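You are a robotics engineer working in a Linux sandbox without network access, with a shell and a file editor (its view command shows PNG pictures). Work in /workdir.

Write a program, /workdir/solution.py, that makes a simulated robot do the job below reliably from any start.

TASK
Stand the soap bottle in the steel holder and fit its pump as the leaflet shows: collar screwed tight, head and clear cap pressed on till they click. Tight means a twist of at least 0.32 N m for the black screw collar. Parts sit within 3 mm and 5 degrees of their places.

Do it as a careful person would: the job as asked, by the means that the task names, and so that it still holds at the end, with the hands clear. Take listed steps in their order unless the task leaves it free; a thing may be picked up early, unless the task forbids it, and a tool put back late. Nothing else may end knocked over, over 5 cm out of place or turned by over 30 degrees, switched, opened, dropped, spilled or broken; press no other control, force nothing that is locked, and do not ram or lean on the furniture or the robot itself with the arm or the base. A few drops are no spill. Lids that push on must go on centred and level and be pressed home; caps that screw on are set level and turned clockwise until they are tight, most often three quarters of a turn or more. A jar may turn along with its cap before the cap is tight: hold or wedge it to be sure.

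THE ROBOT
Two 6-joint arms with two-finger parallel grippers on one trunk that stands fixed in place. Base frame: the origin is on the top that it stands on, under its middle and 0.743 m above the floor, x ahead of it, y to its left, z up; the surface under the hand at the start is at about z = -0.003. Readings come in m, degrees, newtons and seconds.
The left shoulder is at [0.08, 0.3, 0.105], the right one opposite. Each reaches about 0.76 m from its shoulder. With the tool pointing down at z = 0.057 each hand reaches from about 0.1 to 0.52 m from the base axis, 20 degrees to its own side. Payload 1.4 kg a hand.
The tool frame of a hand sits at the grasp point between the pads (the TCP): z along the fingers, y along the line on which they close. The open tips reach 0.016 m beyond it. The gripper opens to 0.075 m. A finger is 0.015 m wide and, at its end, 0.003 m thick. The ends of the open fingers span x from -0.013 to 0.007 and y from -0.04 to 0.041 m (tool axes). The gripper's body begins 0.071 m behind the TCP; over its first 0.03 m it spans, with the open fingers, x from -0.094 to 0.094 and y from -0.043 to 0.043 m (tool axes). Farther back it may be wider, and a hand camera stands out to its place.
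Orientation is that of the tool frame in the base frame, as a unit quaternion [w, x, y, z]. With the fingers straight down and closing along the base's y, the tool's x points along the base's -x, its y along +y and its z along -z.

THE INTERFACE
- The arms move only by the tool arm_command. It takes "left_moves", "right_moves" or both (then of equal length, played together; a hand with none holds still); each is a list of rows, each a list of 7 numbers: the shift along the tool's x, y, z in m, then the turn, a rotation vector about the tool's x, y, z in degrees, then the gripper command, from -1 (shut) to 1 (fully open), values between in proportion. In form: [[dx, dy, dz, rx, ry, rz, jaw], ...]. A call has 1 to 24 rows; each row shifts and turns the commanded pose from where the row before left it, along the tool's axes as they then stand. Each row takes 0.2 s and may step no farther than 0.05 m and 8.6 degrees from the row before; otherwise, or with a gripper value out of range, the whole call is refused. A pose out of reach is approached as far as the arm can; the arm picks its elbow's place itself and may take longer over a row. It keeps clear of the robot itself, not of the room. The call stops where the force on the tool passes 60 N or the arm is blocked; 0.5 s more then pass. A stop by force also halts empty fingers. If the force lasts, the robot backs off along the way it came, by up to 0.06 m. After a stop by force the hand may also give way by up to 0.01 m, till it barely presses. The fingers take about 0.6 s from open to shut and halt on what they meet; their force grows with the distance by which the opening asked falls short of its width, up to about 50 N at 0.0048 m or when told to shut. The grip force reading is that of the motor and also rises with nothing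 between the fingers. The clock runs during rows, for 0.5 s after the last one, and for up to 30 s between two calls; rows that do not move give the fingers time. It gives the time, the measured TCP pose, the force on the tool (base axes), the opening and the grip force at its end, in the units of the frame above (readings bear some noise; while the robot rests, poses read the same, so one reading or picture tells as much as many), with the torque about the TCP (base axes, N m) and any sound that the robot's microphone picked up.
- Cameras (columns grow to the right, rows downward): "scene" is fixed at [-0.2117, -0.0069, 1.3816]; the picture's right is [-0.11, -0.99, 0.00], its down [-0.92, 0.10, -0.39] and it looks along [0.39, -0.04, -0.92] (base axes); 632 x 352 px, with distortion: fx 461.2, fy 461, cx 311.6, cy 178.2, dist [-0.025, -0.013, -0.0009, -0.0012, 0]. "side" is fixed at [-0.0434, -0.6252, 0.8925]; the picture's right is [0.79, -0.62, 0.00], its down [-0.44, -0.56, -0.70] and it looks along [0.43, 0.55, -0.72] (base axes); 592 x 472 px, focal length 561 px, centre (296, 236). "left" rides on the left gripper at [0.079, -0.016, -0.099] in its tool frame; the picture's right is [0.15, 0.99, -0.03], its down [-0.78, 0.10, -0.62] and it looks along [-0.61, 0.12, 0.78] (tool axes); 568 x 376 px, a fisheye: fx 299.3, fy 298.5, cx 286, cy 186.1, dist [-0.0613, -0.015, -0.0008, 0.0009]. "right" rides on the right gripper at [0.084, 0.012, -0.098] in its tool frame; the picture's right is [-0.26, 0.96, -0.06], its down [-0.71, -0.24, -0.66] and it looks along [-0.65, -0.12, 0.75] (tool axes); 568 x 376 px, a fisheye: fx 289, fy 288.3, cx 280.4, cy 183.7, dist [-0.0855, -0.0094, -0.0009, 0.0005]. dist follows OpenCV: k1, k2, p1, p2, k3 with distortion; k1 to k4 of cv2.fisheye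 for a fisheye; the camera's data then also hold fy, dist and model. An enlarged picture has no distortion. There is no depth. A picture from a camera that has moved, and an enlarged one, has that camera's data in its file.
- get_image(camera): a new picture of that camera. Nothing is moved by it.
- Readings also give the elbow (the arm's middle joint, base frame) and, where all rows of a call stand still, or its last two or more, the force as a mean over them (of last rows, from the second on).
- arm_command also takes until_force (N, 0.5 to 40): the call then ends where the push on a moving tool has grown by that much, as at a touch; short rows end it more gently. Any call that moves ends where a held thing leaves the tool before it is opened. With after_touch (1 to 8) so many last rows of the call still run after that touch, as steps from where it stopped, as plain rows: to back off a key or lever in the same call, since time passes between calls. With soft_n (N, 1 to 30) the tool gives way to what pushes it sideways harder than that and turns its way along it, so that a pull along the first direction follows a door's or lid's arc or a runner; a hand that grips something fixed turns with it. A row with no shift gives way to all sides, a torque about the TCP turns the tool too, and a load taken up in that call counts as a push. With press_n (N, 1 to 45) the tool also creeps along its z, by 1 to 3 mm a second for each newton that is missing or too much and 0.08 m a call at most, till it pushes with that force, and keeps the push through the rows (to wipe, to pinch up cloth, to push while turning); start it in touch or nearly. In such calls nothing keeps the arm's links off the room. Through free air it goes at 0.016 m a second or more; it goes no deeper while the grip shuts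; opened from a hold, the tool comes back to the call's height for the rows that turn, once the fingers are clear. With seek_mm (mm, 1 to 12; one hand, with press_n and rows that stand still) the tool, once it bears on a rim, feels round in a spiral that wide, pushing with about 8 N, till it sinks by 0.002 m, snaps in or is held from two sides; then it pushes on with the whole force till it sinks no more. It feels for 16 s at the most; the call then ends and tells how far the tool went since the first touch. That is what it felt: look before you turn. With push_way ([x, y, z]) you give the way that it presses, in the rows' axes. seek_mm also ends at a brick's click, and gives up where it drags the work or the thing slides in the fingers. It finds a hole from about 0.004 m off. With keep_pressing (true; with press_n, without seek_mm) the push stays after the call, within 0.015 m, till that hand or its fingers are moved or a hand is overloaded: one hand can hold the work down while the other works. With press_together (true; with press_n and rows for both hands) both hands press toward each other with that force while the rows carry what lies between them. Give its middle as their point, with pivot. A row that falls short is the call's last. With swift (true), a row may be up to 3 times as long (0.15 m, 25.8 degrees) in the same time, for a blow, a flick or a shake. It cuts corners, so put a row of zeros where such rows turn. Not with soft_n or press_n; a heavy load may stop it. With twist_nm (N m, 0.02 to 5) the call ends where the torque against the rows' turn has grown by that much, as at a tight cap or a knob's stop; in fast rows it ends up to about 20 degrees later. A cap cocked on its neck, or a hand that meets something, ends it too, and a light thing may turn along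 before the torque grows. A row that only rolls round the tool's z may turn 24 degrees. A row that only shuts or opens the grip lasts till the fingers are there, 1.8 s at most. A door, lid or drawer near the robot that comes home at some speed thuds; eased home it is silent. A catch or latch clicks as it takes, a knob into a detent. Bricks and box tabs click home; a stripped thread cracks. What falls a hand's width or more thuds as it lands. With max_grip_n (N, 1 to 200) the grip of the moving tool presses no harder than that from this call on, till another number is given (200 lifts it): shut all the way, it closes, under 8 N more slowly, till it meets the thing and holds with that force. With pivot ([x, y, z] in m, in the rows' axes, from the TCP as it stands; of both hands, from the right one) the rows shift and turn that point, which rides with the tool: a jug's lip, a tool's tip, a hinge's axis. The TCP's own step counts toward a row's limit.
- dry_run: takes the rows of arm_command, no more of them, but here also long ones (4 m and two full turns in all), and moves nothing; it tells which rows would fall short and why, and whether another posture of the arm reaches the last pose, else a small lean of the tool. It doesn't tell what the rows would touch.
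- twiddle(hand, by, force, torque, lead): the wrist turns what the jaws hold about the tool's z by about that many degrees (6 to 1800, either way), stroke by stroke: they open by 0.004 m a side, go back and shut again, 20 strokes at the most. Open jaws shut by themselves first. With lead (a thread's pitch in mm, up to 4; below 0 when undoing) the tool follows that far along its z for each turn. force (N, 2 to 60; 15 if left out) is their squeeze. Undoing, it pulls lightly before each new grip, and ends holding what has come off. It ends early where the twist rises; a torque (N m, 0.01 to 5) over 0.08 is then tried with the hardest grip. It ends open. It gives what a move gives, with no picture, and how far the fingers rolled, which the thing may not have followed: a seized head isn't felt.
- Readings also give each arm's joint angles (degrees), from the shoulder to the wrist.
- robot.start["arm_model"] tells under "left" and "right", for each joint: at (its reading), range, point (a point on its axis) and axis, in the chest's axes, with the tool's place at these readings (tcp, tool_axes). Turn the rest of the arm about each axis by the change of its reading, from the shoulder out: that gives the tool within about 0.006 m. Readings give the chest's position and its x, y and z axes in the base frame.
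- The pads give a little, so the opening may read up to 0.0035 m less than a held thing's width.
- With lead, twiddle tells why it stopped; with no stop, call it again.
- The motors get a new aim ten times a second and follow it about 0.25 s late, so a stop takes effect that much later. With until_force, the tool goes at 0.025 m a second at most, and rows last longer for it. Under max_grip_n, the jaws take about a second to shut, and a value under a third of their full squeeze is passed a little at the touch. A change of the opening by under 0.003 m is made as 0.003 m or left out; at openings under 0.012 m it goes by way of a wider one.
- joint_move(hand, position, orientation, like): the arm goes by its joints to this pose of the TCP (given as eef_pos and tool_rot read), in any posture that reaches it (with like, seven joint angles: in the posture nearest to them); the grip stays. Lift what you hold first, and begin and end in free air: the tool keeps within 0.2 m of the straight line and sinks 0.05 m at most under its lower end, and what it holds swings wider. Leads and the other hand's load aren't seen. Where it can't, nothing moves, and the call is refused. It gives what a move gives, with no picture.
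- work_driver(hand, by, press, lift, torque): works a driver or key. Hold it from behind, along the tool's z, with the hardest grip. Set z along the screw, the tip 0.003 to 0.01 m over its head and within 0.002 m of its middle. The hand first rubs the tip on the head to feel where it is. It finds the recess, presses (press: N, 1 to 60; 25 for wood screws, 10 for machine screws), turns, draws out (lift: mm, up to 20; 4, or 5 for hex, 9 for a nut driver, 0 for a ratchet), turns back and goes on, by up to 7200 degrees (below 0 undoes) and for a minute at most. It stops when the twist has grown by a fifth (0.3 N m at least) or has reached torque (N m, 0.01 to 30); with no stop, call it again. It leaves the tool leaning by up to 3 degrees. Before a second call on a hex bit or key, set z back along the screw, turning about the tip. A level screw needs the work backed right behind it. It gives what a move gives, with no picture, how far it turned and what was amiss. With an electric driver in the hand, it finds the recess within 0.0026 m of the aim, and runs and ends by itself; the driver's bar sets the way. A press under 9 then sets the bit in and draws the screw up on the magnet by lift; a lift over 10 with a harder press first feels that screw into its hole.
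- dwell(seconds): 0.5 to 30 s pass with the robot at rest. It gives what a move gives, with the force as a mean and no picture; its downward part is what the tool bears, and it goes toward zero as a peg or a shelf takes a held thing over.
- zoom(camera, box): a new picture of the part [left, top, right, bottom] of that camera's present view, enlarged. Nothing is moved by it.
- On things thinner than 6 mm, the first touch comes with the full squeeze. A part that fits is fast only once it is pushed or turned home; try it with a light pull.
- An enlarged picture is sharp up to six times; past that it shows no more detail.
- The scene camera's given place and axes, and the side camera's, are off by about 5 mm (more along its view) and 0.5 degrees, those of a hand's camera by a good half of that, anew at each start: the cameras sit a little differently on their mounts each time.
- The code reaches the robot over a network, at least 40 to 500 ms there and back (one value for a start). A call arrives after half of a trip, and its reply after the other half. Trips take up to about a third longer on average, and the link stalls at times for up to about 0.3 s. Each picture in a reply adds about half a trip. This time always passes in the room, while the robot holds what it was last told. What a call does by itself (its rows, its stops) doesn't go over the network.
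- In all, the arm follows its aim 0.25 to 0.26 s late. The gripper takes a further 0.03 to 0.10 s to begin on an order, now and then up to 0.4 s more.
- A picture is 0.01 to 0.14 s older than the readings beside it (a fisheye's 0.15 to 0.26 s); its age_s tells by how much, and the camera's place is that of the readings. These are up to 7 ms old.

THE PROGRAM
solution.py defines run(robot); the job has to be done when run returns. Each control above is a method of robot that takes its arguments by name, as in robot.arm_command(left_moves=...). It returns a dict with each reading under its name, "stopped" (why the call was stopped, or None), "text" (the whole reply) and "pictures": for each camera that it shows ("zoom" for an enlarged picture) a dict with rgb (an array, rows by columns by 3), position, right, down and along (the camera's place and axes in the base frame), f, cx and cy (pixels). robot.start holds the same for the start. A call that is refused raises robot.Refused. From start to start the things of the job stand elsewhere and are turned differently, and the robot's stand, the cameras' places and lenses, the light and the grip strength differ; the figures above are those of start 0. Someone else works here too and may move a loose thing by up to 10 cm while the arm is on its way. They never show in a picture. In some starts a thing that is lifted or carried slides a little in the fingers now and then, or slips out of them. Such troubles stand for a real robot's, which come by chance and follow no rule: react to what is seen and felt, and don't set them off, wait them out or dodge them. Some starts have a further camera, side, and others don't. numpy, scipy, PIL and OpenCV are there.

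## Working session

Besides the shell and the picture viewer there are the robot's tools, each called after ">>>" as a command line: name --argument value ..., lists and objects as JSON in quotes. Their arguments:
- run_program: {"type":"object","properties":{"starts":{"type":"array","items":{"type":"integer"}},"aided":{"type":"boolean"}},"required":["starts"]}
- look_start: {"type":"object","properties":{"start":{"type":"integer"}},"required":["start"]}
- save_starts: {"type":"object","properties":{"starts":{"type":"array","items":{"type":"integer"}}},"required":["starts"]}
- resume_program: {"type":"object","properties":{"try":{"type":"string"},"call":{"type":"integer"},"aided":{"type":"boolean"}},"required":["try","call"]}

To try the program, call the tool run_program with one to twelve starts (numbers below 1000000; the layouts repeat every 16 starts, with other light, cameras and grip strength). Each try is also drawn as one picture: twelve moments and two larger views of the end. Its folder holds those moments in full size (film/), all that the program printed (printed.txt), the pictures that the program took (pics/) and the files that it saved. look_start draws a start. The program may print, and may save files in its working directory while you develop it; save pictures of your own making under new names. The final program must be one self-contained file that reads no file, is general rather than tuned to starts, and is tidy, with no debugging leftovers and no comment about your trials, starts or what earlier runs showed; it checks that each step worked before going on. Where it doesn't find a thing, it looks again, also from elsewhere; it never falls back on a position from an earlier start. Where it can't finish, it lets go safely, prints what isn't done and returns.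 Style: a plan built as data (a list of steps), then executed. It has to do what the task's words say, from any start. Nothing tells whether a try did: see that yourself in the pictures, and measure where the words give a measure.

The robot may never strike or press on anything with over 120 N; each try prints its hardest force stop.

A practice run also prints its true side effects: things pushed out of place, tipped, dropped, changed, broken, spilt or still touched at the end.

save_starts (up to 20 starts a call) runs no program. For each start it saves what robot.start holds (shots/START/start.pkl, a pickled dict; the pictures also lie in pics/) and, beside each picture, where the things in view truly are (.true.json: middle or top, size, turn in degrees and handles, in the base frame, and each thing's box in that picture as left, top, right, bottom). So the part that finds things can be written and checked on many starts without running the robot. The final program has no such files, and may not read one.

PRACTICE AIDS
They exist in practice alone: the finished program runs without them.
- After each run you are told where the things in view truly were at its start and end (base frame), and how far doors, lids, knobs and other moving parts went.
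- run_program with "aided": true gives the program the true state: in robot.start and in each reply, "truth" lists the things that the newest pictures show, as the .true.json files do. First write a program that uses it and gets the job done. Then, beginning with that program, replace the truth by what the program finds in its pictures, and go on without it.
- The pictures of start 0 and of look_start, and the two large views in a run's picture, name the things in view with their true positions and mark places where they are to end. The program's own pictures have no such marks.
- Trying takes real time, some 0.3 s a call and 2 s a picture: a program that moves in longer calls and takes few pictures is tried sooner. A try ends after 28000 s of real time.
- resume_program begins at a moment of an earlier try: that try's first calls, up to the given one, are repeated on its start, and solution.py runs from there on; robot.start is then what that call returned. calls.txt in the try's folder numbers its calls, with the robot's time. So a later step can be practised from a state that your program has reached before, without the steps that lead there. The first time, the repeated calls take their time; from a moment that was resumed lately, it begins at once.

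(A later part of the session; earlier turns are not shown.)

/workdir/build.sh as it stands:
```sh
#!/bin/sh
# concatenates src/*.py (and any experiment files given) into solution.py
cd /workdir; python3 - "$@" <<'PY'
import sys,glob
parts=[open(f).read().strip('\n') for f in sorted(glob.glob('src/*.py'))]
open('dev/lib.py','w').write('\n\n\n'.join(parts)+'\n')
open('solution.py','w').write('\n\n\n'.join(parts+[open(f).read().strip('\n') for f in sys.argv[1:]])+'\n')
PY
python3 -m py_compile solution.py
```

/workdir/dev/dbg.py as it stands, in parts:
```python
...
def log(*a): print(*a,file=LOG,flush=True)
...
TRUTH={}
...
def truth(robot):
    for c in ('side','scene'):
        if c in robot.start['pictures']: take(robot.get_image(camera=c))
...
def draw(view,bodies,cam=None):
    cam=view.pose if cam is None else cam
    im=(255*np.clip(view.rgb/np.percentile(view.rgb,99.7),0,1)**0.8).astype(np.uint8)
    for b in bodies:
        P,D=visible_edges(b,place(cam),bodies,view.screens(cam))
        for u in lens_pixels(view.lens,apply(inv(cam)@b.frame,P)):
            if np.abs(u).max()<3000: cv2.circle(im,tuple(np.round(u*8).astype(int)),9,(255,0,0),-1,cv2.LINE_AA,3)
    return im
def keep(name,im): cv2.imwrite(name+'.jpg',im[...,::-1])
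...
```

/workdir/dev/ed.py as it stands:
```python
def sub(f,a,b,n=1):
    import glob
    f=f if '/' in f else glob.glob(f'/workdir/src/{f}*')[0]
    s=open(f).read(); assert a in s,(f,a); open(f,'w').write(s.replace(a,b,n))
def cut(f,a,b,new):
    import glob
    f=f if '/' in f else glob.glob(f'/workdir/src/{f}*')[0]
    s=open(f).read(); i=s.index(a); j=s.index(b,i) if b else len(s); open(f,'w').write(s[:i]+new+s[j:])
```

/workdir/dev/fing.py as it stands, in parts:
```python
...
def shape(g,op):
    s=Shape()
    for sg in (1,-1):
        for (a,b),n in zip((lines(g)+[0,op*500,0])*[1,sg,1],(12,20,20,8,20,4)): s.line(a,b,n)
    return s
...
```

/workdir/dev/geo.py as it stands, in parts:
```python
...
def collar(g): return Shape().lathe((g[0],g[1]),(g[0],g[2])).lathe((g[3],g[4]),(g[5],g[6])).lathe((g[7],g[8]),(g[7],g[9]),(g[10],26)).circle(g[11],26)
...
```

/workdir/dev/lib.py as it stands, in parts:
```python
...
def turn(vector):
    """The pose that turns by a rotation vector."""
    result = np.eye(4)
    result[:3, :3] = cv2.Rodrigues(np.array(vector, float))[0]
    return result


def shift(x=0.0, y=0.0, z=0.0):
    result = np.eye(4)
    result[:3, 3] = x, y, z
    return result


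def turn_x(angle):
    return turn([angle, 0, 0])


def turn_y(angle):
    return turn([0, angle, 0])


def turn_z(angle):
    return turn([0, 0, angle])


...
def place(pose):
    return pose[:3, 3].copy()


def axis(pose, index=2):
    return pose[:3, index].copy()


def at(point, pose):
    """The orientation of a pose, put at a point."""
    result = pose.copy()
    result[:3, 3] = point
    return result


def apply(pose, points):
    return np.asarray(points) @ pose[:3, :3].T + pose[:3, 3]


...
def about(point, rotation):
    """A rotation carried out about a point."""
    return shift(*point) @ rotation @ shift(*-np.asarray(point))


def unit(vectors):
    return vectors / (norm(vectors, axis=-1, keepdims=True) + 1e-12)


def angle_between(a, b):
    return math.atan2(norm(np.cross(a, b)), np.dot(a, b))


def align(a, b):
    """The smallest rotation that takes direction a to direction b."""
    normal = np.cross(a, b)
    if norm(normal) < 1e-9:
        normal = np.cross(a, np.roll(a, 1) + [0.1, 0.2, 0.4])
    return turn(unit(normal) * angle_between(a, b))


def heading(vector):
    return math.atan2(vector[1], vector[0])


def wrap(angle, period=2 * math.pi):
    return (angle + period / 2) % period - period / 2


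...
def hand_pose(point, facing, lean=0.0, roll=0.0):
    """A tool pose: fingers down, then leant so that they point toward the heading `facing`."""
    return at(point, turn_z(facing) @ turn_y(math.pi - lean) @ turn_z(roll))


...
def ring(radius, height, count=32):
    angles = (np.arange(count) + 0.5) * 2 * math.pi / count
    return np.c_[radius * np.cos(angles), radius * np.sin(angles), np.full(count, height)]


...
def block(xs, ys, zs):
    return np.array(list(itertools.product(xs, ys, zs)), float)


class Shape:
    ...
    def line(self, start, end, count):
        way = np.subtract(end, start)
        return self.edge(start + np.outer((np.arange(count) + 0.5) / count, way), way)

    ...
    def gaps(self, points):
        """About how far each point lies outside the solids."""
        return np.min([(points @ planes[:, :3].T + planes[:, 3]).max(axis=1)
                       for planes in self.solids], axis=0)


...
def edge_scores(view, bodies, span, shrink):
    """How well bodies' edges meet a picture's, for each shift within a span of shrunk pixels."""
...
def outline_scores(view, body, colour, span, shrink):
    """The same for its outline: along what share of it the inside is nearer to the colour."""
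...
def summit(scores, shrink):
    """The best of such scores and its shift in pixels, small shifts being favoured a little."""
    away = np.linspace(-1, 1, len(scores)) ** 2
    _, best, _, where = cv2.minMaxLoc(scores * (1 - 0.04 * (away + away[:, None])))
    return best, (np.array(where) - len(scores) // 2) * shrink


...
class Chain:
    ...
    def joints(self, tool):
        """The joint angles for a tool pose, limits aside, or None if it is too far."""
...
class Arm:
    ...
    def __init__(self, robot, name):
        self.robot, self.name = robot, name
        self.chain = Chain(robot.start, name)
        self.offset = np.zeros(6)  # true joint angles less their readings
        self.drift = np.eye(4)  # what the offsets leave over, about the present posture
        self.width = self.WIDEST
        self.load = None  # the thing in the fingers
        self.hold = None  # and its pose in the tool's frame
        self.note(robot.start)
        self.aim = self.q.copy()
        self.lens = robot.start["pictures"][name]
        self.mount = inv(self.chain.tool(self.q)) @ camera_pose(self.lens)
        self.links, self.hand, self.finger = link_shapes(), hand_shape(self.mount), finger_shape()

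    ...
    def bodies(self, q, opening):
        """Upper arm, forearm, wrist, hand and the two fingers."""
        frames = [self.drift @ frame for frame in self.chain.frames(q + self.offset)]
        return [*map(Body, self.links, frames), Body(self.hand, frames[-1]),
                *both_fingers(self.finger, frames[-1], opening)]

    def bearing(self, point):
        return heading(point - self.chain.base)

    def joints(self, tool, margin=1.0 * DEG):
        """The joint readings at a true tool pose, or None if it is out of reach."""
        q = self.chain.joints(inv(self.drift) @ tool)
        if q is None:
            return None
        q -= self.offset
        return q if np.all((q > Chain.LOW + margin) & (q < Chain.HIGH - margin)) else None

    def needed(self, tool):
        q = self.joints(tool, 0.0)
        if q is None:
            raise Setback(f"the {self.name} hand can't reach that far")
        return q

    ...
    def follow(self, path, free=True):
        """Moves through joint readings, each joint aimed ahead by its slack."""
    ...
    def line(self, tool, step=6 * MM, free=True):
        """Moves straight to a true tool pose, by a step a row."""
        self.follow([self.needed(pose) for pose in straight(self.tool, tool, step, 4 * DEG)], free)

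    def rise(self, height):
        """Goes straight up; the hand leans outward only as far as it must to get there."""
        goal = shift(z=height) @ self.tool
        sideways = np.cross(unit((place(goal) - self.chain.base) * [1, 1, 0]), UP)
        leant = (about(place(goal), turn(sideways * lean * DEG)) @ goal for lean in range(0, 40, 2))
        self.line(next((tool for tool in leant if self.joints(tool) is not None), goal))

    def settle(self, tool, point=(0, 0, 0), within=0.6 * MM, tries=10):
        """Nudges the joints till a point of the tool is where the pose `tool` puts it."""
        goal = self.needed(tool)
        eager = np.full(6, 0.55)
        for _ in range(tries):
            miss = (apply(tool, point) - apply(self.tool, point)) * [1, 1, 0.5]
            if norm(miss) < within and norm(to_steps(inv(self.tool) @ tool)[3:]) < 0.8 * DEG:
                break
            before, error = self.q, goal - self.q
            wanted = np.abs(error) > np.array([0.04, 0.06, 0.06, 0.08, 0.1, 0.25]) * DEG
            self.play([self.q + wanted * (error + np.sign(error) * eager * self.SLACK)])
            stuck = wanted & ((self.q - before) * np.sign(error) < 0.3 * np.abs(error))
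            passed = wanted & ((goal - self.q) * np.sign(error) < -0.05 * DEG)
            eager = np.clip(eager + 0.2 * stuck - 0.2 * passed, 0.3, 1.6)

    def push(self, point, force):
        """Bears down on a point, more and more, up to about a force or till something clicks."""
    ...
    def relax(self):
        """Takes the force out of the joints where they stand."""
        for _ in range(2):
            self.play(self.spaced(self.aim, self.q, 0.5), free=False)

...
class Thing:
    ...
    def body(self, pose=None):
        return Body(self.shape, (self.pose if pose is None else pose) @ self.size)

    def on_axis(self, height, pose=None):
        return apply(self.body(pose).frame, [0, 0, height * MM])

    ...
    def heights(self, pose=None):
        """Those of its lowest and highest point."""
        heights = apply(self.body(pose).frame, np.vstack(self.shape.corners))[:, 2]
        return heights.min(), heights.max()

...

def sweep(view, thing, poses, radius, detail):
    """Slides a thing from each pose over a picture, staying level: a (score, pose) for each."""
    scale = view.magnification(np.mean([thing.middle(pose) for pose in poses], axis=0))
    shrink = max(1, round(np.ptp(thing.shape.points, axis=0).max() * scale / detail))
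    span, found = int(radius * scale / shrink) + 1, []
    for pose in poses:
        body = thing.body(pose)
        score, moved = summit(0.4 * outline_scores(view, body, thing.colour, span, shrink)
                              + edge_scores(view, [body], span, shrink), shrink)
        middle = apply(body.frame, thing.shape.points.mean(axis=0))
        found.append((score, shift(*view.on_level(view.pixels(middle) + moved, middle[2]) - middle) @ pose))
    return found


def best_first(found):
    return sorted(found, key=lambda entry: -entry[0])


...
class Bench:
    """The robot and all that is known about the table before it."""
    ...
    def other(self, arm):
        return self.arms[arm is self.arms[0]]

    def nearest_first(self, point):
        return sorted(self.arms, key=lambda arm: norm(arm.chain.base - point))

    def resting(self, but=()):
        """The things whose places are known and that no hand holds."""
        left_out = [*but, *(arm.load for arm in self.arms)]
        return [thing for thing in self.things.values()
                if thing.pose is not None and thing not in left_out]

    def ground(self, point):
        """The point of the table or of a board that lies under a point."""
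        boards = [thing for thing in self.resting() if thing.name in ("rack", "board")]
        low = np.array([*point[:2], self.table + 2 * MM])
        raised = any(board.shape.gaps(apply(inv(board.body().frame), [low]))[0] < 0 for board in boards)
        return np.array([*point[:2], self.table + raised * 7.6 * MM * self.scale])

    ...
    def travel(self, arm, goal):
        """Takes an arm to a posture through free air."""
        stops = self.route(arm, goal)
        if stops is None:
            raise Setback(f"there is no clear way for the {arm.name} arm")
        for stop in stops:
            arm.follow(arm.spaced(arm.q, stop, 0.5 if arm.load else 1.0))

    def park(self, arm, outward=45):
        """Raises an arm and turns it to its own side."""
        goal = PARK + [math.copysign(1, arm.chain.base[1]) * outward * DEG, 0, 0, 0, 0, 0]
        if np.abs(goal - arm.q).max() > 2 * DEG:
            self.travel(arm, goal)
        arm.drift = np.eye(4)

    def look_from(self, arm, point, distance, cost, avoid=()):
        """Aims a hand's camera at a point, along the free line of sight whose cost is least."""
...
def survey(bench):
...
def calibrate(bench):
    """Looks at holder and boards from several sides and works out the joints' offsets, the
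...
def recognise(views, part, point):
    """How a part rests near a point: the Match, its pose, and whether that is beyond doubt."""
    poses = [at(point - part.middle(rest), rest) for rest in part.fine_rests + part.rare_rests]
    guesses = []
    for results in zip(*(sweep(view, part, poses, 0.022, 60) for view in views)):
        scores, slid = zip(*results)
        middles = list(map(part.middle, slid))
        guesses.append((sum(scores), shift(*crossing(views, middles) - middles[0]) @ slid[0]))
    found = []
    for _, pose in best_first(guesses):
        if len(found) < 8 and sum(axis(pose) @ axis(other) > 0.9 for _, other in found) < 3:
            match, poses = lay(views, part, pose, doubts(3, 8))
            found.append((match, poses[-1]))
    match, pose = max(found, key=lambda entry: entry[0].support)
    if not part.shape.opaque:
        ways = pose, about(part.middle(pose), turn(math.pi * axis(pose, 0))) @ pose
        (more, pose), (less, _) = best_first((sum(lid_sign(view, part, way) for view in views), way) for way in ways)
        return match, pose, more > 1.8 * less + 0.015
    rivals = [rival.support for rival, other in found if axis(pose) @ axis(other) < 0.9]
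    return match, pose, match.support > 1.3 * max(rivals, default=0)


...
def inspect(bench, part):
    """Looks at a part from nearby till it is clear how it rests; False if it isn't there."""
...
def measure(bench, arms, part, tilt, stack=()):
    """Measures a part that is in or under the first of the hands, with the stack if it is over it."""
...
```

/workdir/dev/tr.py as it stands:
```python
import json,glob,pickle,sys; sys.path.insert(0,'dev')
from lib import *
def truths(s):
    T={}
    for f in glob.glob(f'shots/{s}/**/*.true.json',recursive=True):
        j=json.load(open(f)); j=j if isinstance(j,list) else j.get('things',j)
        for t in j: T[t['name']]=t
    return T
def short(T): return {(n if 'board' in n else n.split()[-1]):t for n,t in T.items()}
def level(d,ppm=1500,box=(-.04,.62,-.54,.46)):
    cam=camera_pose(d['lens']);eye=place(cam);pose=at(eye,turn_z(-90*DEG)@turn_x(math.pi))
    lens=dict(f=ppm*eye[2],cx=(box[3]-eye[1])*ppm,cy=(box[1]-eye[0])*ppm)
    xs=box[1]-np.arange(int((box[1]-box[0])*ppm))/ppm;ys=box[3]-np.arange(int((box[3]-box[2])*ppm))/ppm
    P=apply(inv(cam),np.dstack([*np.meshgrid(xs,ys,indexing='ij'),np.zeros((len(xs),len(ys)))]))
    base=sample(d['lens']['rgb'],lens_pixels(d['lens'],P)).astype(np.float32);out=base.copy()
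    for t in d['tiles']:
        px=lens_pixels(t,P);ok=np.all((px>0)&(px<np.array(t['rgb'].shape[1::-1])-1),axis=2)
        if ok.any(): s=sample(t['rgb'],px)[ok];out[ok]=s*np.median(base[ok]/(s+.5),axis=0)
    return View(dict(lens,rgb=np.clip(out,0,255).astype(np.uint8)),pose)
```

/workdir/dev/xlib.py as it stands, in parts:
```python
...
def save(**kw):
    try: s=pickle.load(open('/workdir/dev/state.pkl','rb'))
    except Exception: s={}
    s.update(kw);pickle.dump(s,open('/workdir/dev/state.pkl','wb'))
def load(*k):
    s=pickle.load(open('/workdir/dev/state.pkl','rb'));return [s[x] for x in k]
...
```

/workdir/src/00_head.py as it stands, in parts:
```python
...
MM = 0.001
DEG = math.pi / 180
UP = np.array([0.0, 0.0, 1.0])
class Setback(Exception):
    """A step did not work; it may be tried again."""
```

View /workdir/v/a.png

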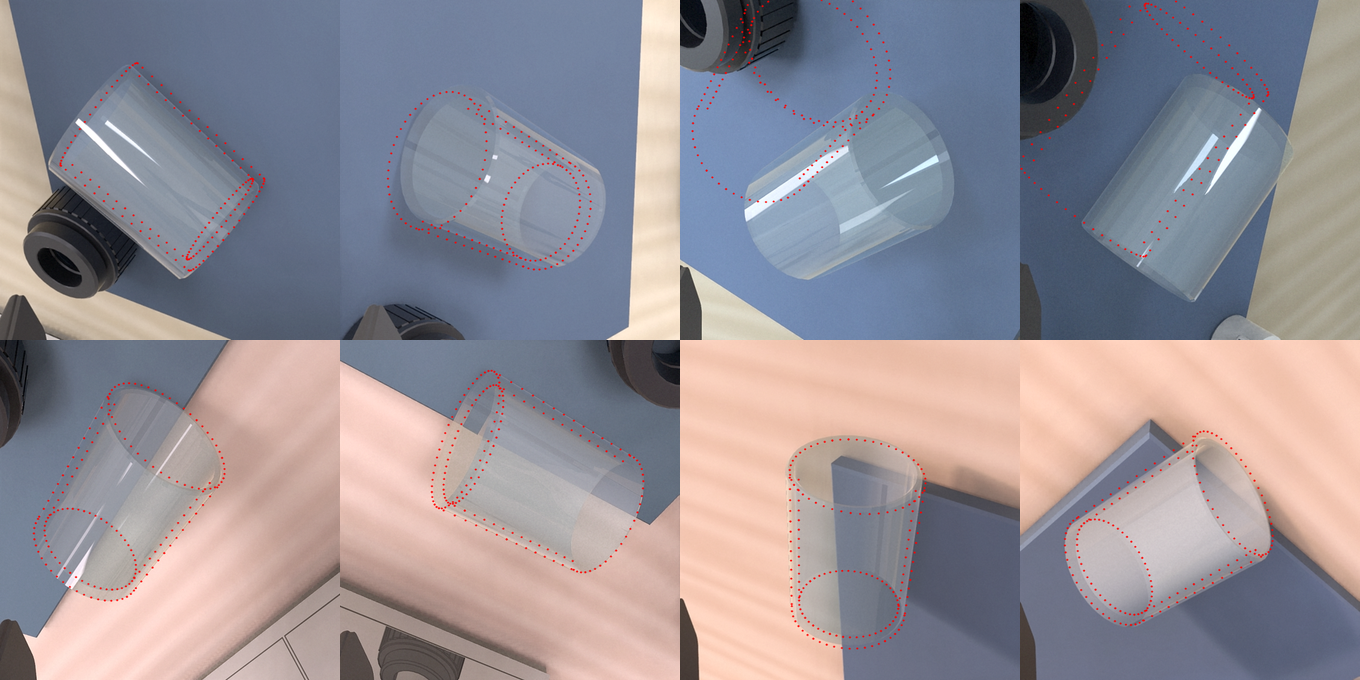

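```bash
cd /workdir; python3 - <<'EOF'
import sys; sys.path.insert(0,'dev')
from ed import *
sub('60','''def sweep(view, thing, poses, radius, detail):
    """Slides a thing from each pose over a picture, staying level: a (score, pose) for each."""''','''def sweep(view, thing, poses, radius, detail, by_colour=0.4):
    """Slides a thing from each pose over a picture, staying level: a (score, pose) for each."""''')
sub('60','''        score, moved = summit(0.4 * outline_scores(view, body, thing.colour, span, shrink)
                              + edge_scores(view, [body], span, shrink), shrink)
''','''        scores = edge_scores(view, [body], span, shrink)
        if by_colour:
            scores += by_colour * outline_scores(view, body, thing.colour, span, shrink)
        score, moved = summit(scores, shrink)
''')
sub('82','poses, 0.022, 60)','poses, 0.022, 60, by_colour=0)')
sub('82','match.support > 1.3 * max(rivals, default=0)','match.support > 12 + max(rivals, default=0)')
EOF
./build.sh; export OMP_NUM_THREADS=1; python3 /tmp/r.py 0 > /tmp/o0 2>&1 & python3 /tmp/r.py 1 > /tmp/o1 2>&1; wait; sort /tmp/o0 /tmp/o1
cat > src/85_grasp.py <<'EOF'
# ---------------------------------------------------------------- taking parts and putting them down

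PADS = np.array([1, 0, 8]) * MM  # the middle of the pads' ends, in the tool's frame
CLEARANCE = 16 * MM  # how much wider than a part the fingers open
LEANS = np.arange(-30, 52, 3) * DEG


def pads_at(point, facing, lean):
    return hand_pose(point, facing, lean) @ shift(*-PADS)


def width_of(part):
    return part.grip.width * MM * part.size[0, 0]


def choices(bench, arm, options, lift, opening, but=(), margin=4 * DEG):
    """Of (cost, tool) options, the tools that the arm can come down to from above, easiest first."""
    obstacles, queue = bench.obstacles(arm, but), []
    for number, (cost, tool) in enumerate(options):
        postures = (arm.joints(shift(z=up) @ tool, margin) for up in (lift, lift / 2, 0.01, 0))
        postures = list(itertools.takewhile(lambda q: q is not None, postures))
        if len(postures) == 4:
            cost += abs(angle_between(axis(tool), -UP) - 12 * DEG) + 0.3 * norm(postures[-1][4:])
            heapq.heappush(queue, (cost, number, tool, postures))
    while queue:
        cost, number, tool, postures = heapq.heappop(queue)
        if not postures:
            yield tool
        elif bench.room(arm, postures.pop(), obstacles, opening) > 0:
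            room = min(bench.room(arm, q, obstacles, opening) for q in postures)
            if room > MM:
                heapq.heappush(queue, (cost + 150 * max(0.009 - room, 0), number, tool, []))


def grasps(part):
    """Tool poses at which a part can be taken as it rests; the fingers close across its axis."""
    along = axis(part.pose)
    if abs(along[2]) > 0.7:
        frame = part.pose if along[2] > 0 else part.pose @ turn_x(math.pi)
        sides, leans = part.grip.sides, LEANS[::2]
    else:
        frame, sides, leans = turn_z(heading(along)), (0, 180), LEANS
    floor = part.heights()[0] + 2.5 * MM
    for height, side, lean in itertools.product(part.grip.heights, sides, leans):
        tool = at(part.on_axis(height), frame) @ pads_at((0, 0, 0), side * DEG, lean)
        tips = apply(tool, block((-5, 7), (0,), (16,)) * MM)[:, 2].min()
        yield 0.01 * height, shift(z=max(floor - tips, 0)) @ tool


def seat_pose(bench, part, height, spin):
    """The pose of a part on the axis of its base, turned by a spin against the bottle."""
    bottle = bench.stack[:2][-1]
    return at(bench.things[part.seat.base].on_axis(height), turn_z(heading(axis(bottle.pose, 0)) + spin))


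def ways_to_seat(bench, arm, part, hold, margin=4 * DEG):
    """Tool poses at which a part, held so, rests in its seat."""
    seat = part.seat
    tools = (seat_pose(bench, part, seat.rest, spin * DEG) @ inv(hold) for spin in range(0, 360, seat.period))
    options = [(0, tool) for tool in tools if angle_between(axis(tool), -UP) < seat.lean * DEG - margin]
    lift = (seat.stops[0] - seat.rest) * MM * bench.scale
    return choices(bench, arm, options, lift, width_of(part) + CLEARANCE, [part], margin)


def free_spots(bench, arm, part):
    """The roomiest level places within easy reach."""
    things = [thing.body() for thing in bench.resting([part]) if thing.name != "board"] + [bench.stand]
    found = []
    for swing, reach in itertools.product(range(-40, 41, 10), np.arange(0.18, 0.37, 0.03)):
        spot = bench.ground(arm.chain.base + reach * axis(turn_z(swing * DEG), 0))
        if all(bench.ground(spot + beside)[2] == spot[2] for beside in ring(part.shape.radius + 0.012, 0, 8)):
            room = min(shape.gaps(apply(inv(frame), [spot + 0.01 * UP]))[0] for shape, frame in things)
            found.append((min(room, 0.12) - 0.15 * norm(spot - part.middle()), spot))
    return [spot for _, spot in best_first(found)[:5]]


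def ways_to_rest(bench, arm, part, hold, tilt, spots):
    """Tool poses at which a part, held so, touches the ground and settles with about that tilt."""
    options = []
    for spot, swing, lean in itertools.product(spots, range(-90, 91, 30), LEANS):
        tool = hand_pose(spot, arm.bearing(spot) + swing * DEG, lean)
        off = abs(angle_between(axis(tool @ hold), UP) - tilt)
        if off < 23 * DEG:
            foot = np.r_[part.middle(tool @ hold)[:2], part.heights(tool @ hold)[0]]
            options.append((5 * off, shift(*spot - foot) @ tool))
    return choices(bench, arm, options, 0.04, width_of(part) + CLEARANCE, [part])


def next_tilt(part):
    """A part that can't go straight to its seat is first rested a quarter turn nearer to upright."""
    return 90 * DEG if part.tilt > 135 * DEG else 0.0


def plan_grasp(bench, part):
    """An arm, its tool pose on the part, and whether that grasp serves to seat the part."""
    opening, tilt = width_of(part) + CLEARANCE, next_tilt(part)
    for direct, arm in itertools.product((True, False), bench.nearest_first(part.middle())):
        bench.park(bench.other(arm))
        options = list(grasps(part))
        if not direct:
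            spots = free_spots(bench, arm, part)
            options = [(5 * min(abs(angle_between(axis(hand_pose(UP, 0, lean) @ inv(tool) @ part.pose), UP) - tilt)
                                for lean in LEANS[1:-1:2]), tool) for _, tool in options]
        for tool in choices(bench, arm, options, part.grip.lift * MM, opening, [part]):
            hold = inv(tool) @ part.pose
            ways = (ways_to_seat(bench, arm, part, hold) if direct
                    else ways_to_rest(bench, arm, part, hold, tilt, spots))
            if next(ways, None) is not None:
                return arm, tool, direct
    raise Setback(f"no hand can take the {part.name} where it is")


def pick(bench, arm, part, tool):
    """Comes down on a part, following it by eye, grips it and lifts it."""
    grip, width = part.grip, width_of(part)
    bench.travel(arm, arm.needed(shift(z=0.04) @ tool))
    arm.grip(width + CLEARANCE)
    for height in (0.02, 0, 0):
        before = part.pose
        measure(bench, [arm], part, 0.05)
        tool = part.pose @ inv(before) @ tool
        if norm(place(tool) + height * UP - place(arm.tool)) > 4 * MM:
            arm.line(shift(z=height) @ tool)
    arm.settle(tool, PADS, MM, 5)
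    arm.grip(width - grip.squeeze * MM, grip.force)
    if not width - 5 * MM < arm.opening < width + 6 * MM:
        raise Setback(f"the fingers did not close on the {part.name}")
    arm.load, arm.hold, arm.source = part, inv(arm.tool) @ part.pose, part.pose
    arm.rise(grip.lift * MM)
    measure(bench, [arm], part, 4)


def let_go(arm, lift):
    arm.relax()
    arm.grip(max(arm.opening, width_of(arm.load)) + CLEARANCE)
    arm.load.pose, arm.load = arm.tool @ arm.hold, None
    arm.rise(lift)


def put_down(bench, arm, tool, lift):
    bench.travel(arm, arm.needed(shift(z=lift) @ tool))
    arm.line(shift(z=-3 * MM) @ tool, 4 * MM, free=False)
    let_go(arm, 0.04)


def fetch(bench, part):
    """Takes a part so that it can be seated, standing it up on the table first if need be: the arm."""
    for _ in range(4):
        locate(bench, part)
        arm, tool, direct = plan_grasp(bench, part)
        tilt = next_tilt(part)
        pick(bench, arm, part, tool)
        if direct:
            return arm
        tool = next(ways_to_rest(bench, arm, part, arm.hold, tilt, free_spots(bench, arm, part)), None)
        if tool is None:
            raise Setback(f"there is no place to stand the {part.name} up")
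        put_down(bench, arm, tool, 0.04)
    raise Setback(f"the {part.name} won't stand up")
EOF
cat > src/88_fitting.py <<'EOF'
# ---------------------------------------------------------------- putting the parts together

TIP = np.array([7, 0, 16]) * MM  # the corner of the fingers that leads when the hand leans
TIGHT = 0.58  # the reading, in N m, at which the collar is tight with the joints' friction to spare
PRESS = 48  # N, the hardest push on a part that is to click
THREAD_LEAN = 14 * DEG  # with this lean the wrist stays over the collar while the hand turns


def misfit(bench, part, height):
    """How far a part is beside and above its place at a height, its tilt, and its spin off square."""
    square = seat_pose(bench, part, height, 0)
    off = place(part.pose) - place(square)
    spin = wrap(heading(axis(inv(square) @ part.pose, 0)), 90 * DEG) * (part.seat.period == 90)
    return norm(off[:2]), off[2], part.tilt, spin


def watch(bench, arm, point, tools):
    """Brings the other hand's camera to bear on a point at which an arm works: the arms that see it."""
    helper = bench.other(arm)
    own = heading(point - place(arm.tool @ arm.mount))

    def cost(sight):
        return (abs(angle_between(sight, -UP) - 65 * DEG)
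                + 0.5 * abs(abs(wrap(heading(sight) - own)) - 90 * DEG))
    swept = [body for tool in tools for body in arm.bodies(arm.needed(tool), arm.WIDEST)]
    placed = any(bench.look_from(helper, point, distance, cost, swept) for distance in (0.24, 0.3))
    return [arm, helper] if placed else [arm]


def line_up(bench, arms, part, height, within):
    """Brings a held part onto its base's axis at a height, upright and square."""
    arm = arms[0]
    for _ in range(5):
        beside, above, tilt, spin = misfit(bench, part, height)
        if beside < within and abs(above) < 2.5 * MM and max(tilt, abs(spin)) < 1.5 * DEG:
            return
        goal = at(place(seat_pose(bench, part, height, 0)),
                  turn_z(-spin) @ align(axis(part.pose), UP) @ part.pose) @ inv(arm.hold)
        if norm(place(goal) - place(arm.tool)) > 3 * MM or max(tilt, abs(spin)) > 3 * DEG:
            arm.line(goal)
        arm.settle(goal, place(arm.hold), 0.6 * within)
        measure(bench, arms, part, 2, bench.stack)
    if misfit(bench, part, height)[0] > 2 * within:
        raise Setback(f"the {part.name} can't be lined up")


def confirm(bench, arms, part, low, high):
    """Looks whether a part sits straight, between two heights; if so, it is part of the stack."""
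    bench.stack = [thing for thing in bench.stack if thing is not part]
    measure(bench, arms, part, 3, bench.stack)
    beside, above, tilt, spin = misfit(bench, part, low)
    if beside > 2.6 * MM or not -1.5 < above / MM < high - low + 1.5 or max(tilt, abs(spin)) > 4.7 * DEG:
        raise Setback(f"the {part.name} sits {beside / MM:.1f} mm aside, {above / MM:.1f} mm high "
                      f"and {max(tilt, abs(spin)) / DEG:.0f} degrees off")
    part.pose = at(place(part.pose), align(axis(part.pose), UP) @ part.pose)
    bench.stack.append(part)


def set_on(bench, part):
    """Fetches a part, lowers it into its seat under the eyes of both hands, and lets it go there."""
    seat, arm = part.seat, fetch(bench, part)
    low = next(ways_to_seat(bench, arm, part, arm.hold, 2 * DEG), None)
    if low is None:
        raise Setback(f"the {part.name} can't be seated as it is held")
    lift = (seat.stops[0] - seat.rest) * MM * bench.scale
    bench.travel(arm, arm.needed(shift(z=lift) @ low))
    arms = watch(bench, arm, bench.stack[-1].top, [low])
    measure(bench, arms, part, 4, bench.stack)
    for height in seat.stops[:-1]:
        line_up(bench, arms, part, height, 1.2 * MM)
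    for _ in range(3):
        line_up(bench, arms, part, seat.stops[-1], 0.7 * MM)
        arm.line(shift(z=-misfit(bench, part, seat.rest)[1]) @ arm.tool, 2 * MM, free=False)
        arm.push(place(arm.tool @ arm.hold), 3)
        measure(bench, arms, part, 2, bench.stack)
        if misfit(bench, part, seat.rest)[1] < 2 * MM:
            break
    else:
        raise Setback(f"the {part.name} doesn't go in")
    part.clicked = arm.push(place(part.pose), seat.push)
    let_go(arm, min(lift, 0.04))
    confirm(bench, arms, part, seat.home, seat.rest)
    withdraw(bench, arms)


def withdraw(bench, arms):
    for arm in reversed(arms):
        bench.park(arm)


def press_on(bench, part):
    """Presses on the top of a part with the fingertips till it clicks."""
    gap = 0.5 * width_of(part) - 5 * MM
    for arm in bench.nearest_first(part.top):
        options = [(0, hand_pose(part.top, arm.bearing(part.top) + swing * DEG, lean * DEG) @ shift(*-TIP))
                   for swing in range(-60, 61, 20) for lean in range(6, 40, 3)]
        tool = next(choices(bench, arm, options, 0.025, gap, [part, bench.stack[-2]]), None)
        if tool is not None:
            break
    else:
        raise Setback(f"no hand can reach the top of the {part.name}")
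    bench.travel(arm, arm.needed(shift(z=0.025) @ tool))
    arms = watch(bench, arm, part.middle(), [tool])
    arm.grip(gap)
    for _ in range(2):
        if part.clicked:
            break
        for height in (8 * MM, 3 * MM):
            measure(bench, arms, part, 2, bench.stack[:-1])
            tool = shift(*part.top + height * UP - apply(tool, TIP)) @ tool
            arm.line(tool)
        arm.settle(tool, TIP)
        arm.line(shift(z=-3 * MM) @ tool, free=False)
        part.clicked = arm.push(part.top, PRESS)
        arm.relax()
        arm.line(shift(z=0.015) @ tool)
    part.pose = shift(z=-misfit(bench, part, part.seat.home)[1]) @ part.pose
    confirm(bench, arms, part, part.seat.home, part.seat.home)
    withdraw(bench, arms)


def thread_arc(bench, arm, collar, avoid):
    """The longest run of headings, clockwise, through which a hand can turn the collar."""
    obstacles = bench.obstacles(arm, bench.stack) + avoid
    point, opening = collar.on_axis(collar.grip.heights[0]), width_of(collar) + CLEARANCE

    def usable(facing):
        postures = [arm.joints(pads_at(point + up * UP, facing, THREAD_LEAN), 3 * DEG) for up in (-0.01, 0.01)]
        return all(q is not None for q in postures) and bench.room(arm, postures[0], obstacles, opening) > 0.012
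    facings = arm.bearing(point) + np.arange(90, -91, -6) * DEG
    return max((list(run) for good, run in itertools.groupby(facings, usable) if good), key=len, default=[])


def plan_screwing(bench, collar):
    """The arm that turns, its run of headings, and the other hand's pose on the holder."""
    holder, found = bench.stack[0], []
    for arm in bench.nearest_first(collar.middle()):
        helper, options = bench.other(arm), []
        for side, swing, lean, roll in itertools.product(range(4), range(-45, 46, 15), (50, 58, 66), (90, -90)):
            frame = holder.body().frame @ turn_z(side * 90 * DEG)
            point = apply(frame, np.array([-39, 0, 35]) * MM)
            tool = hand_pose(point, heading(axis(frame, 0)) + swing * DEG, lean * DEG, roll * DEG)
            options.append(((abs(swing) / 2 - lean) * DEG, tool @ shift(z=-TIP[2])))
        for tool in itertools.islice(choices(bench, helper, options, 0.025, 0, [holder]), 3):
            arc = thread_arc(bench, arm, collar, helper.bodies(helper.needed(tool), 0))
            found.append((len(arc), arm, arc, tool))
    if not found or best_first(found)[0][0] < 8:
        raise Setback("the hands can't get at the collar and the holder together")
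    return best_first(found)[0][1:]


def stroke(arm, centre, angle):
    """Turns what the hand grips clockwise by up to an angle, ever more gently; True once it is tight."""
    start, turned, slipping = arm.tool, 0.0, 0
    while turned < angle:
        step = np.clip((TIGHT - arm.torque[2]) / 0.055, 1.5, 9) * DEG
        arm.follow([arm.needed(about(centre, turn_z(-turned - step * share)) @ start) for share in (0.5, 1)],
                   free=False)
        turned += step
        slipping += arm.torque[2] > TIGHT - 0.1
        if arm.torque[2] > TIGHT or slipping > 12:
            return True
    return False


def screw_tight(bench, collar):
    """Turns the collar, stroke by stroke, till it is tight; the other hand holds the holder down."""
    arm, arc, on_holder = plan_screwing(bench, collar)
    helper = bench.other(arm)

    def on_collar(facing):
        return pads_at(collar.on_axis(collar.grip.heights[0]), facing, THREAD_LEAN)
    helper.grip(0)
    bench.travel(helper, helper.needed(shift(z=0.025) @ on_holder))
    helper.line(shift(z=-3 * MM) @ on_holder, free=False)
    helper.push(apply(helper.tool, TIP * UP), 20)
    arm.grip(width_of(collar) + CLEARANCE)
    middle = len(arc) // 2
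    bench.travel(arm, arm.needed(arm.above(on_collar(arc[middle]), 0.045)))
    measure(bench, [arm], collar, 1, bench.stack[:-1])
    arm.line(on_collar(arc[middle]))
    back, tight = arc[middle::-1], False
    for _ in range(int(1800 * DEG / (arc[0] - arc[-1]))):
        arm.follow([arm.needed(on_collar(facing)) for facing in back])
        measure(bench, [arm], collar, 1, bench.stack[:-1])
        arm.settle(on_collar(arc[0]), PADS, MM, 5)
        arm.grip(0)
        tight = stroke(arm, collar.middle(), arc[0] - arc[-1] - 6 * DEG)
        arm.relax()
        arm.grip(width_of(collar) + CLEARANCE)
        back = arc[::-1]
        if tight:
            break
    arm.rise(0.045)
    helper.relax()
    helper.rise(0.03)
    if not tight:
        raise Setback("the collar turns without getting tight")
    confirm(bench, [arm], collar, collar.seat.home, collar.seat.home)
    withdraw(bench, [helper, arm])
EOF
python3 - <<'EOF'
import sys; sys.path.insert(0,'/workdir/dev')
from ed import *
cut('55','    def rise(','    def settle(','''    def above(self, tool, height):
        """The pose that high over a tool pose, leant outward only as far as it must be."""
        goal = shift(z=height) @ tool
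        sideways = np.cross(unit((place(goal) - self.chain.base) * [1, 1, 0]), UP)
        leant = (about(place(goal), turn(sideways * lean * DEG)) @ goal for lean in range(0, 40, 2))
        return next((pose for pose in leant if self.joints(pose) is not None), goal)

    def rise(self, height):
        self.line(self.above(self.tool, height))

''')
sub('55','''        self.hold = None  # and its pose in the tool's frame
''','''        self.hold = None  # its pose in the tool's frame
        self.source = None  # and the pose that it was taken from
''')
EOF
cat > dev/x15.py <<'EOF'
def true_pose(b,t):
    tr=TRUTH[t.name];R=turn_z(tr['yaw']*DEG)@(turn_y(90*DEG) if tr['tilt']>45 else np.eye(4))
    return at(np.array(tr['centre'])-t.middle(R),R)
def locate(b,t):
    for k in range(3):
        if t.pose is not None and inspect(b,t): return
        log('INSPECT FAILED',t.name)
        for a in b.arms: b.park(a)
        truth(b.robot);t.pose=shift(*b.off)@true_pose(b,t)
    raise Setback('not found')
def run(robot):
    b=Bench(robot);instrument(b)
    try:
        for a in b.arms:
            a.line(shift(0,0,0.015)@a.tool); a.line(hand_pose(place(a.tool)+[0,0,.08],0,20*DEG),.02)
        survey(b);truth(robot)
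        for n in ('bottle','pump','collar','head','cap'):
            t=b.things[n]
            if n in TRUTH and (t.pose is None or norm(t.middle()-TRUTH[n]['centre'])>.03): log('SURVEY MISSED',n);t.pose=true_pose(b,t)
        calibrate(b);b.off=b.things['board'].middle()-TRUTH['board']['centre']
        for f,n in ((set_on,'bottle'),(set_on,'pump'),(set_on,'collar'),(screw_tight,'collar'),(set_on,'head'),(press_on,'head'),(set_on,'cap'),(press_on,'cap')):
            f(b,b.things[n]);state(b)
    except Exception: log(traceback.format_exc()[-900:]);state(b)
EOF
cat >> dev/dbg.py <<'EOF'
CLK=[0,0];SHOT=[0];LAST={}
def state(b):
    truth(b.robot);h=np.array(TRUTH['holder']['centre'])
    log('TRUE',*['%s%s y%d t%d'%(n,((np.array(TRUTH[n]['centre'])-h*(n!='holder'))*1000).round().astype(int),TRUTH[n]['yaw'],TRUTH[n]['tilt']) for n in ('holder','bottle','pump','collar','head','cap') if n in TRUTH])
def shot(tag,views,bodies,cams):
    SHOT[0]+=1;ims=[cv2.resize(draw(v,bodies,c),(480,480)) for v,c in zip(views,cams)];keep('m%03d_%s'%(SHOT[0],tag),np.hstack(ims));return '#%d'%SHOT[0]
def instrument(b):
    G=globals();R=b.robot
    class P:
        def __getattr__(s,k):
            f=getattr(R,k)
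            if k not in('arm_command','zoom','get_image','dwell'): return f
            def g(**kw):
                r=f(**kw);CLK[1]+=1;CLK[0]=r.get('clock',CLK[0])
                if r.get('stopped') or r.get('heard'): log('   !!',CLK,r.get('stopped'),r.get('heard'))
                return r
            return g
    b.robot=P()
    for a in b.arms: a.robot=b.robot
    def wrapf(name,after=None,before=None,ns=G):
        f=ns[name] if ns is G else getattr(ns,name)
        def g(*a,**k):
            if before: before(*a,**k)
            try: r=f(*a,**k)
            except Setback as e:
                if name=='measure': after(None,*a,**k)
                raise
            if after: after(r,*a,**k)
            return r
        g.__name__=name
        if ns is G: G[name]=g
        else: setattr(ns,name,g)
    def mf(part,h): m=misfit(b,part,h);return 'side %.1f z %.1f tilt %.1f spin %.1f'%(m[0]*1e3,m[1]*1e3/b.scale+h,m[2]/DEG,m[3]/DEG)
    wrapf('lay',lambda r,views,part,pose,spread,others=():LAST.update(r=r,views=views,things=[part,*others]))
    def am(r,bench,arms,part,tilt,stack=()):
        m,P=LAST['r'];n=len(arms);a=arms[0]
        log('  meas',CLK[1],part.name,shot(part.name,LAST['views'],[t.body(p) for t,p in zip(LAST['things'],P[n:])],P),'sc',m.scores[:,0],m.scores[:,-1] if stack else '',mf(part,0) if stack else 'at %s t%.0f'%((part.middle()*1000).round(1),part.tilt/DEG),'hold %s'%(apply(inv(a.tool),part.on_axis(part.grip.heights[0]))*1000).round(1))
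    wrapf('measure',am)
    def ar(r,views,part,point): log('  recog',CLK[1],part.name,shot('r'+part.name,views,[part.body(r[1])],[v.pose for v in views]),r[0].scores.ravel(),'sup %d'%r[0].support,r[2],(part.middle(r[1])*1000).round(),'t%d h%d'%(angle_between(axis(r[1]),UP)/DEG,heading(axis(r[1]))/DEG))
    wrapf('recognise',ar)
    wrapf('plan_grasp',lambda r,bench,part:log(' plan',part.name,r[0].name,'direct' if r[2] else 'LAYOVER','q',(r[0].joints(r[1])/DEG).round(),'lean %d'%(angle_between(axis(r[1]),-UP)/DEG)))
    wrapf('watch',lambda r,*a:log(' watch',*[(x.name,(x.q/DEG).round()) for x in r]))
    wrapf('plan_screwing',lambda r,*a:log(' screw',r[0].name,'arc',len(r[1])*6-6,'helper',(b.other(r[0]).joints(r[2])/DEG).round()))
    wrapf('push',lambda r,a,p,f:log('  push',CLK[1],f,'click' if r else '','F',a.force),ns=Arm)
    wrapf('grip',lambda r,a,w,f=200:w<a.opening-.002 and log('  gripped %.1f'%(a.opening*1000)),ns=Arm)
    TQ=[]
    wrapf('note',lambda r,a,rep:TQ.append(a.torque[2]),ns=Arm)
    wrapf('stroke',lambda r,a,*k:log('  stroke',CLK[1],r,' '.join('%d'%(100*t) for t in TQ),'F',a.force),lambda *a:TQ.clear())
    for n in ('set_on','screw_tight','press_on'): wrapf(n,None,lambda bench,part,n=n:log('==',n,part.name,CLK,'cpu %d'%time.process_time()))
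EOF
./build.sh dev/dbg.py dev/x15.py
```

```text
16 | bot 0.66 133/0  t0/0 e4 0s | col 0.67 116/77  t0/0 e3 0s | hea 0.65 128/120 UNSURE t0/0 e3 1s | cap 0.57 102/-39  t89/90 e2 0s
17 | bot 0.64 122/0  t0/0 e10 0s | col 0.68 119/37  t1/0 e9 0s | hea 0.66 140/117  t0/0 e9 1s | cap 0.54 89/-31  t90/90 e8 0s
18 | bot 0.62 119/0  t0/0 e3 0s | col 0.71 126/26  t13/14 e3 0s | hea 0.82 184/155  t0/0 e6 1s | cap 0.51 79/-20  t89/90 e1 0s
19 | bot 0.68 135/0  t0/0 e8 0s | col 0.68 116/24  t1/0 e7 0s | hea 0.71 150/60  t90/90 e7 1s | cap 0.60 111/-49  t91/90 e9 0s
20 | bot 0.64 121/0  t0/0 e9 0s | col 0.72 131/47  t1/0 e4 0s | hea 0.75 165/139  t0/0 e6 1s | cap 0.40 39/0 UNSURE t83/90 e7 0s
21 | bot 0.64 125/0  t0/0 e12 0s | col 0.69 121/32  t1/0 e14 0s | hea 0.68 140/112  t0/0 e13 1s | cap 0.51 80/-29  t90/90 e14 0s
22 | bot 0.66 110/0  t0/0 e8 0s | col 0.65 109/25  t1/0 e3 0s | hea 0.76 170/138  t0/0 e4 1s | cap 0.49 70/-54  t87/90 e6 0s
23 | bot 0.65 131/0  t0/0 e2 0s | col 0.71 125/54  t0/0 e2 0s | hea 0.75 167/131  t0/0 e4 1s | cap 0.50 75/-22  t90/90 e1 0s
24 | bot 0.65 129/0  t0/0 e10 0s | col 0.63 103/42  t0/0 e7 0s | cap 0.48 62/-20  t87/90 e8 0s
25 | bot 0.63 91/0  t0/0 e4 0s | hea 0.57 98/70  t0/0 e5 1s | cap 0.40 40/-42  t85/90 e2 0s
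29 | bot 0.59 109/0  t0/0 e3 0s | col 0.70 123/52  t0/0 e4 0s | hea 0.78 171/143  t0/0 e5 1s | cap 0.54 91/-39  t90/90 e5 0s
30 | bot 0.60 110/0  t11/12 e5 0s | col 0.58 88/26  t3/0 e16 0s | hea 0.75 167/136  t0/0 e17 1s | cap 0.47 64/-45  t89/90 e16 0s
31 | bot 0.64 125/0  t0/0 e7 0s | col 0.66 113/61  t0/0 e4 0s | hea 0.75 174/138  t0/0 e6 1s | cap 0.60 112/-37 UNSURE t90/90 e3 0s
46 | bot 0.61 109/0  t9/10 e6 0s | col 0.59 89/19  t2/0 e17 0s | hea 0.75 161/130  t0/0 e18 1s | cap 0.44 52/-27  t90/90 e17 0s
```

>>> run_program --starts '[10,17]' --aided true

```text
start 10: the program ran to its end; ended at 758 s after 654 calls; force stops 0; side effects: none; picture: runs/029_start10/film.png
truly, at the start (base frame, m): steel holder middle [0.256, -0.018, 0.006], turned 171.0 degrees; hand soap bottle middle [0.358, 0.14, 0.05], turned -110.0 degrees; foaming pump middle [0.348, 0.202, 0.07], turned -2.0 degrees; black screw collar middle [0.325, -0.275, 0.011], turned 64.0 degrees; white pump head middle [0.266, -0.172, 0.008], turned -69.0 degrees; clear cap middle [0.223, -0.261, 0.016], turned 108.0 degrees; pump leaflet middle [0.517, -0.305, 0.121], turned -88.0 degrees; bottle board middle [0.306, 0.167, 0.044], turned -88.0 degrees; cap board middle [0.264, -0.235, -0.006], turned -71.0 degrees
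truly, at the end (base frame, m): steel holder middle [0.256, -0.018, 0.006], turned 171.0 degrees; hand soap bottle middle [0.257, -0.018, 0.053], turned -99.0 degrees; foaming pump middle [0.256, -0.018, 0.078], turned -44.0 degrees; black screw collar middle [0.257, -0.018, 0.106], turned 0.0 degrees; white pump head middle [0.259, -0.018, 0.15], turned 80.0 degrees; clear cap middle [0.227, -0.261, 0.016], turned 14.0 degrees; bottle board middle [0.307, 0.167, 0.044], turned -88.0 degrees; cap board middle [0.264, -0.236, -0.006], turned -71.0 degrees; pump leaflet middle [0.517, -0.305, 0.121], turned -88.0 degrees

start 17: the program ran to its end; ended at 115 s after 60 calls; force stops 0; side effects: none; picture: runs/029_start17/film.png
truly, at the start (base frame, m): steel holder middle [0.336, -0.064, 0.015], turned -175.0 degrees; hand soap bottle middle [0.396, 0.092, 0.06], turned -167.0 degrees; foaming pump middle [0.414, 0.184, 0.08], turned 6.0 degrees; black screw collar middle [0.387, -0.196, 0.02], turned 173.0 degrees; white pump head middle [0.217, -0.164, 0.01], turned -117.0 degrees; clear cap middle [0.258, -0.29, 0.026], turned 170.0 degrees; cap board middle [0.339, -0.243, 0.003], turned -95.0 degrees; bottle board middle [0.37, 0.152, 0.054], turned -92.0 degrees; pump leaflet middle [0.55, -0.424, 0.126], turned -87.0 degrees
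truly, at the end (base frame, m): steel holder middle [0.336, -0.064, 0.015], turned -175.0 degrees; hand soap bottle middle [0.396, 0.092, 0.06], turned -167.0 degrees; foaming pump middle [0.414, 0.184, 0.08], turned 6.0 degrees; black screw collar middle [0.387, -0.196, 0.02], turned 173.0 degrees; white pump head middle [0.217, -0.164, 0.01], turned -117.0 degrees; clear cap middle [0.258, -0.29, 0.026], turned 170.0 degrees
```

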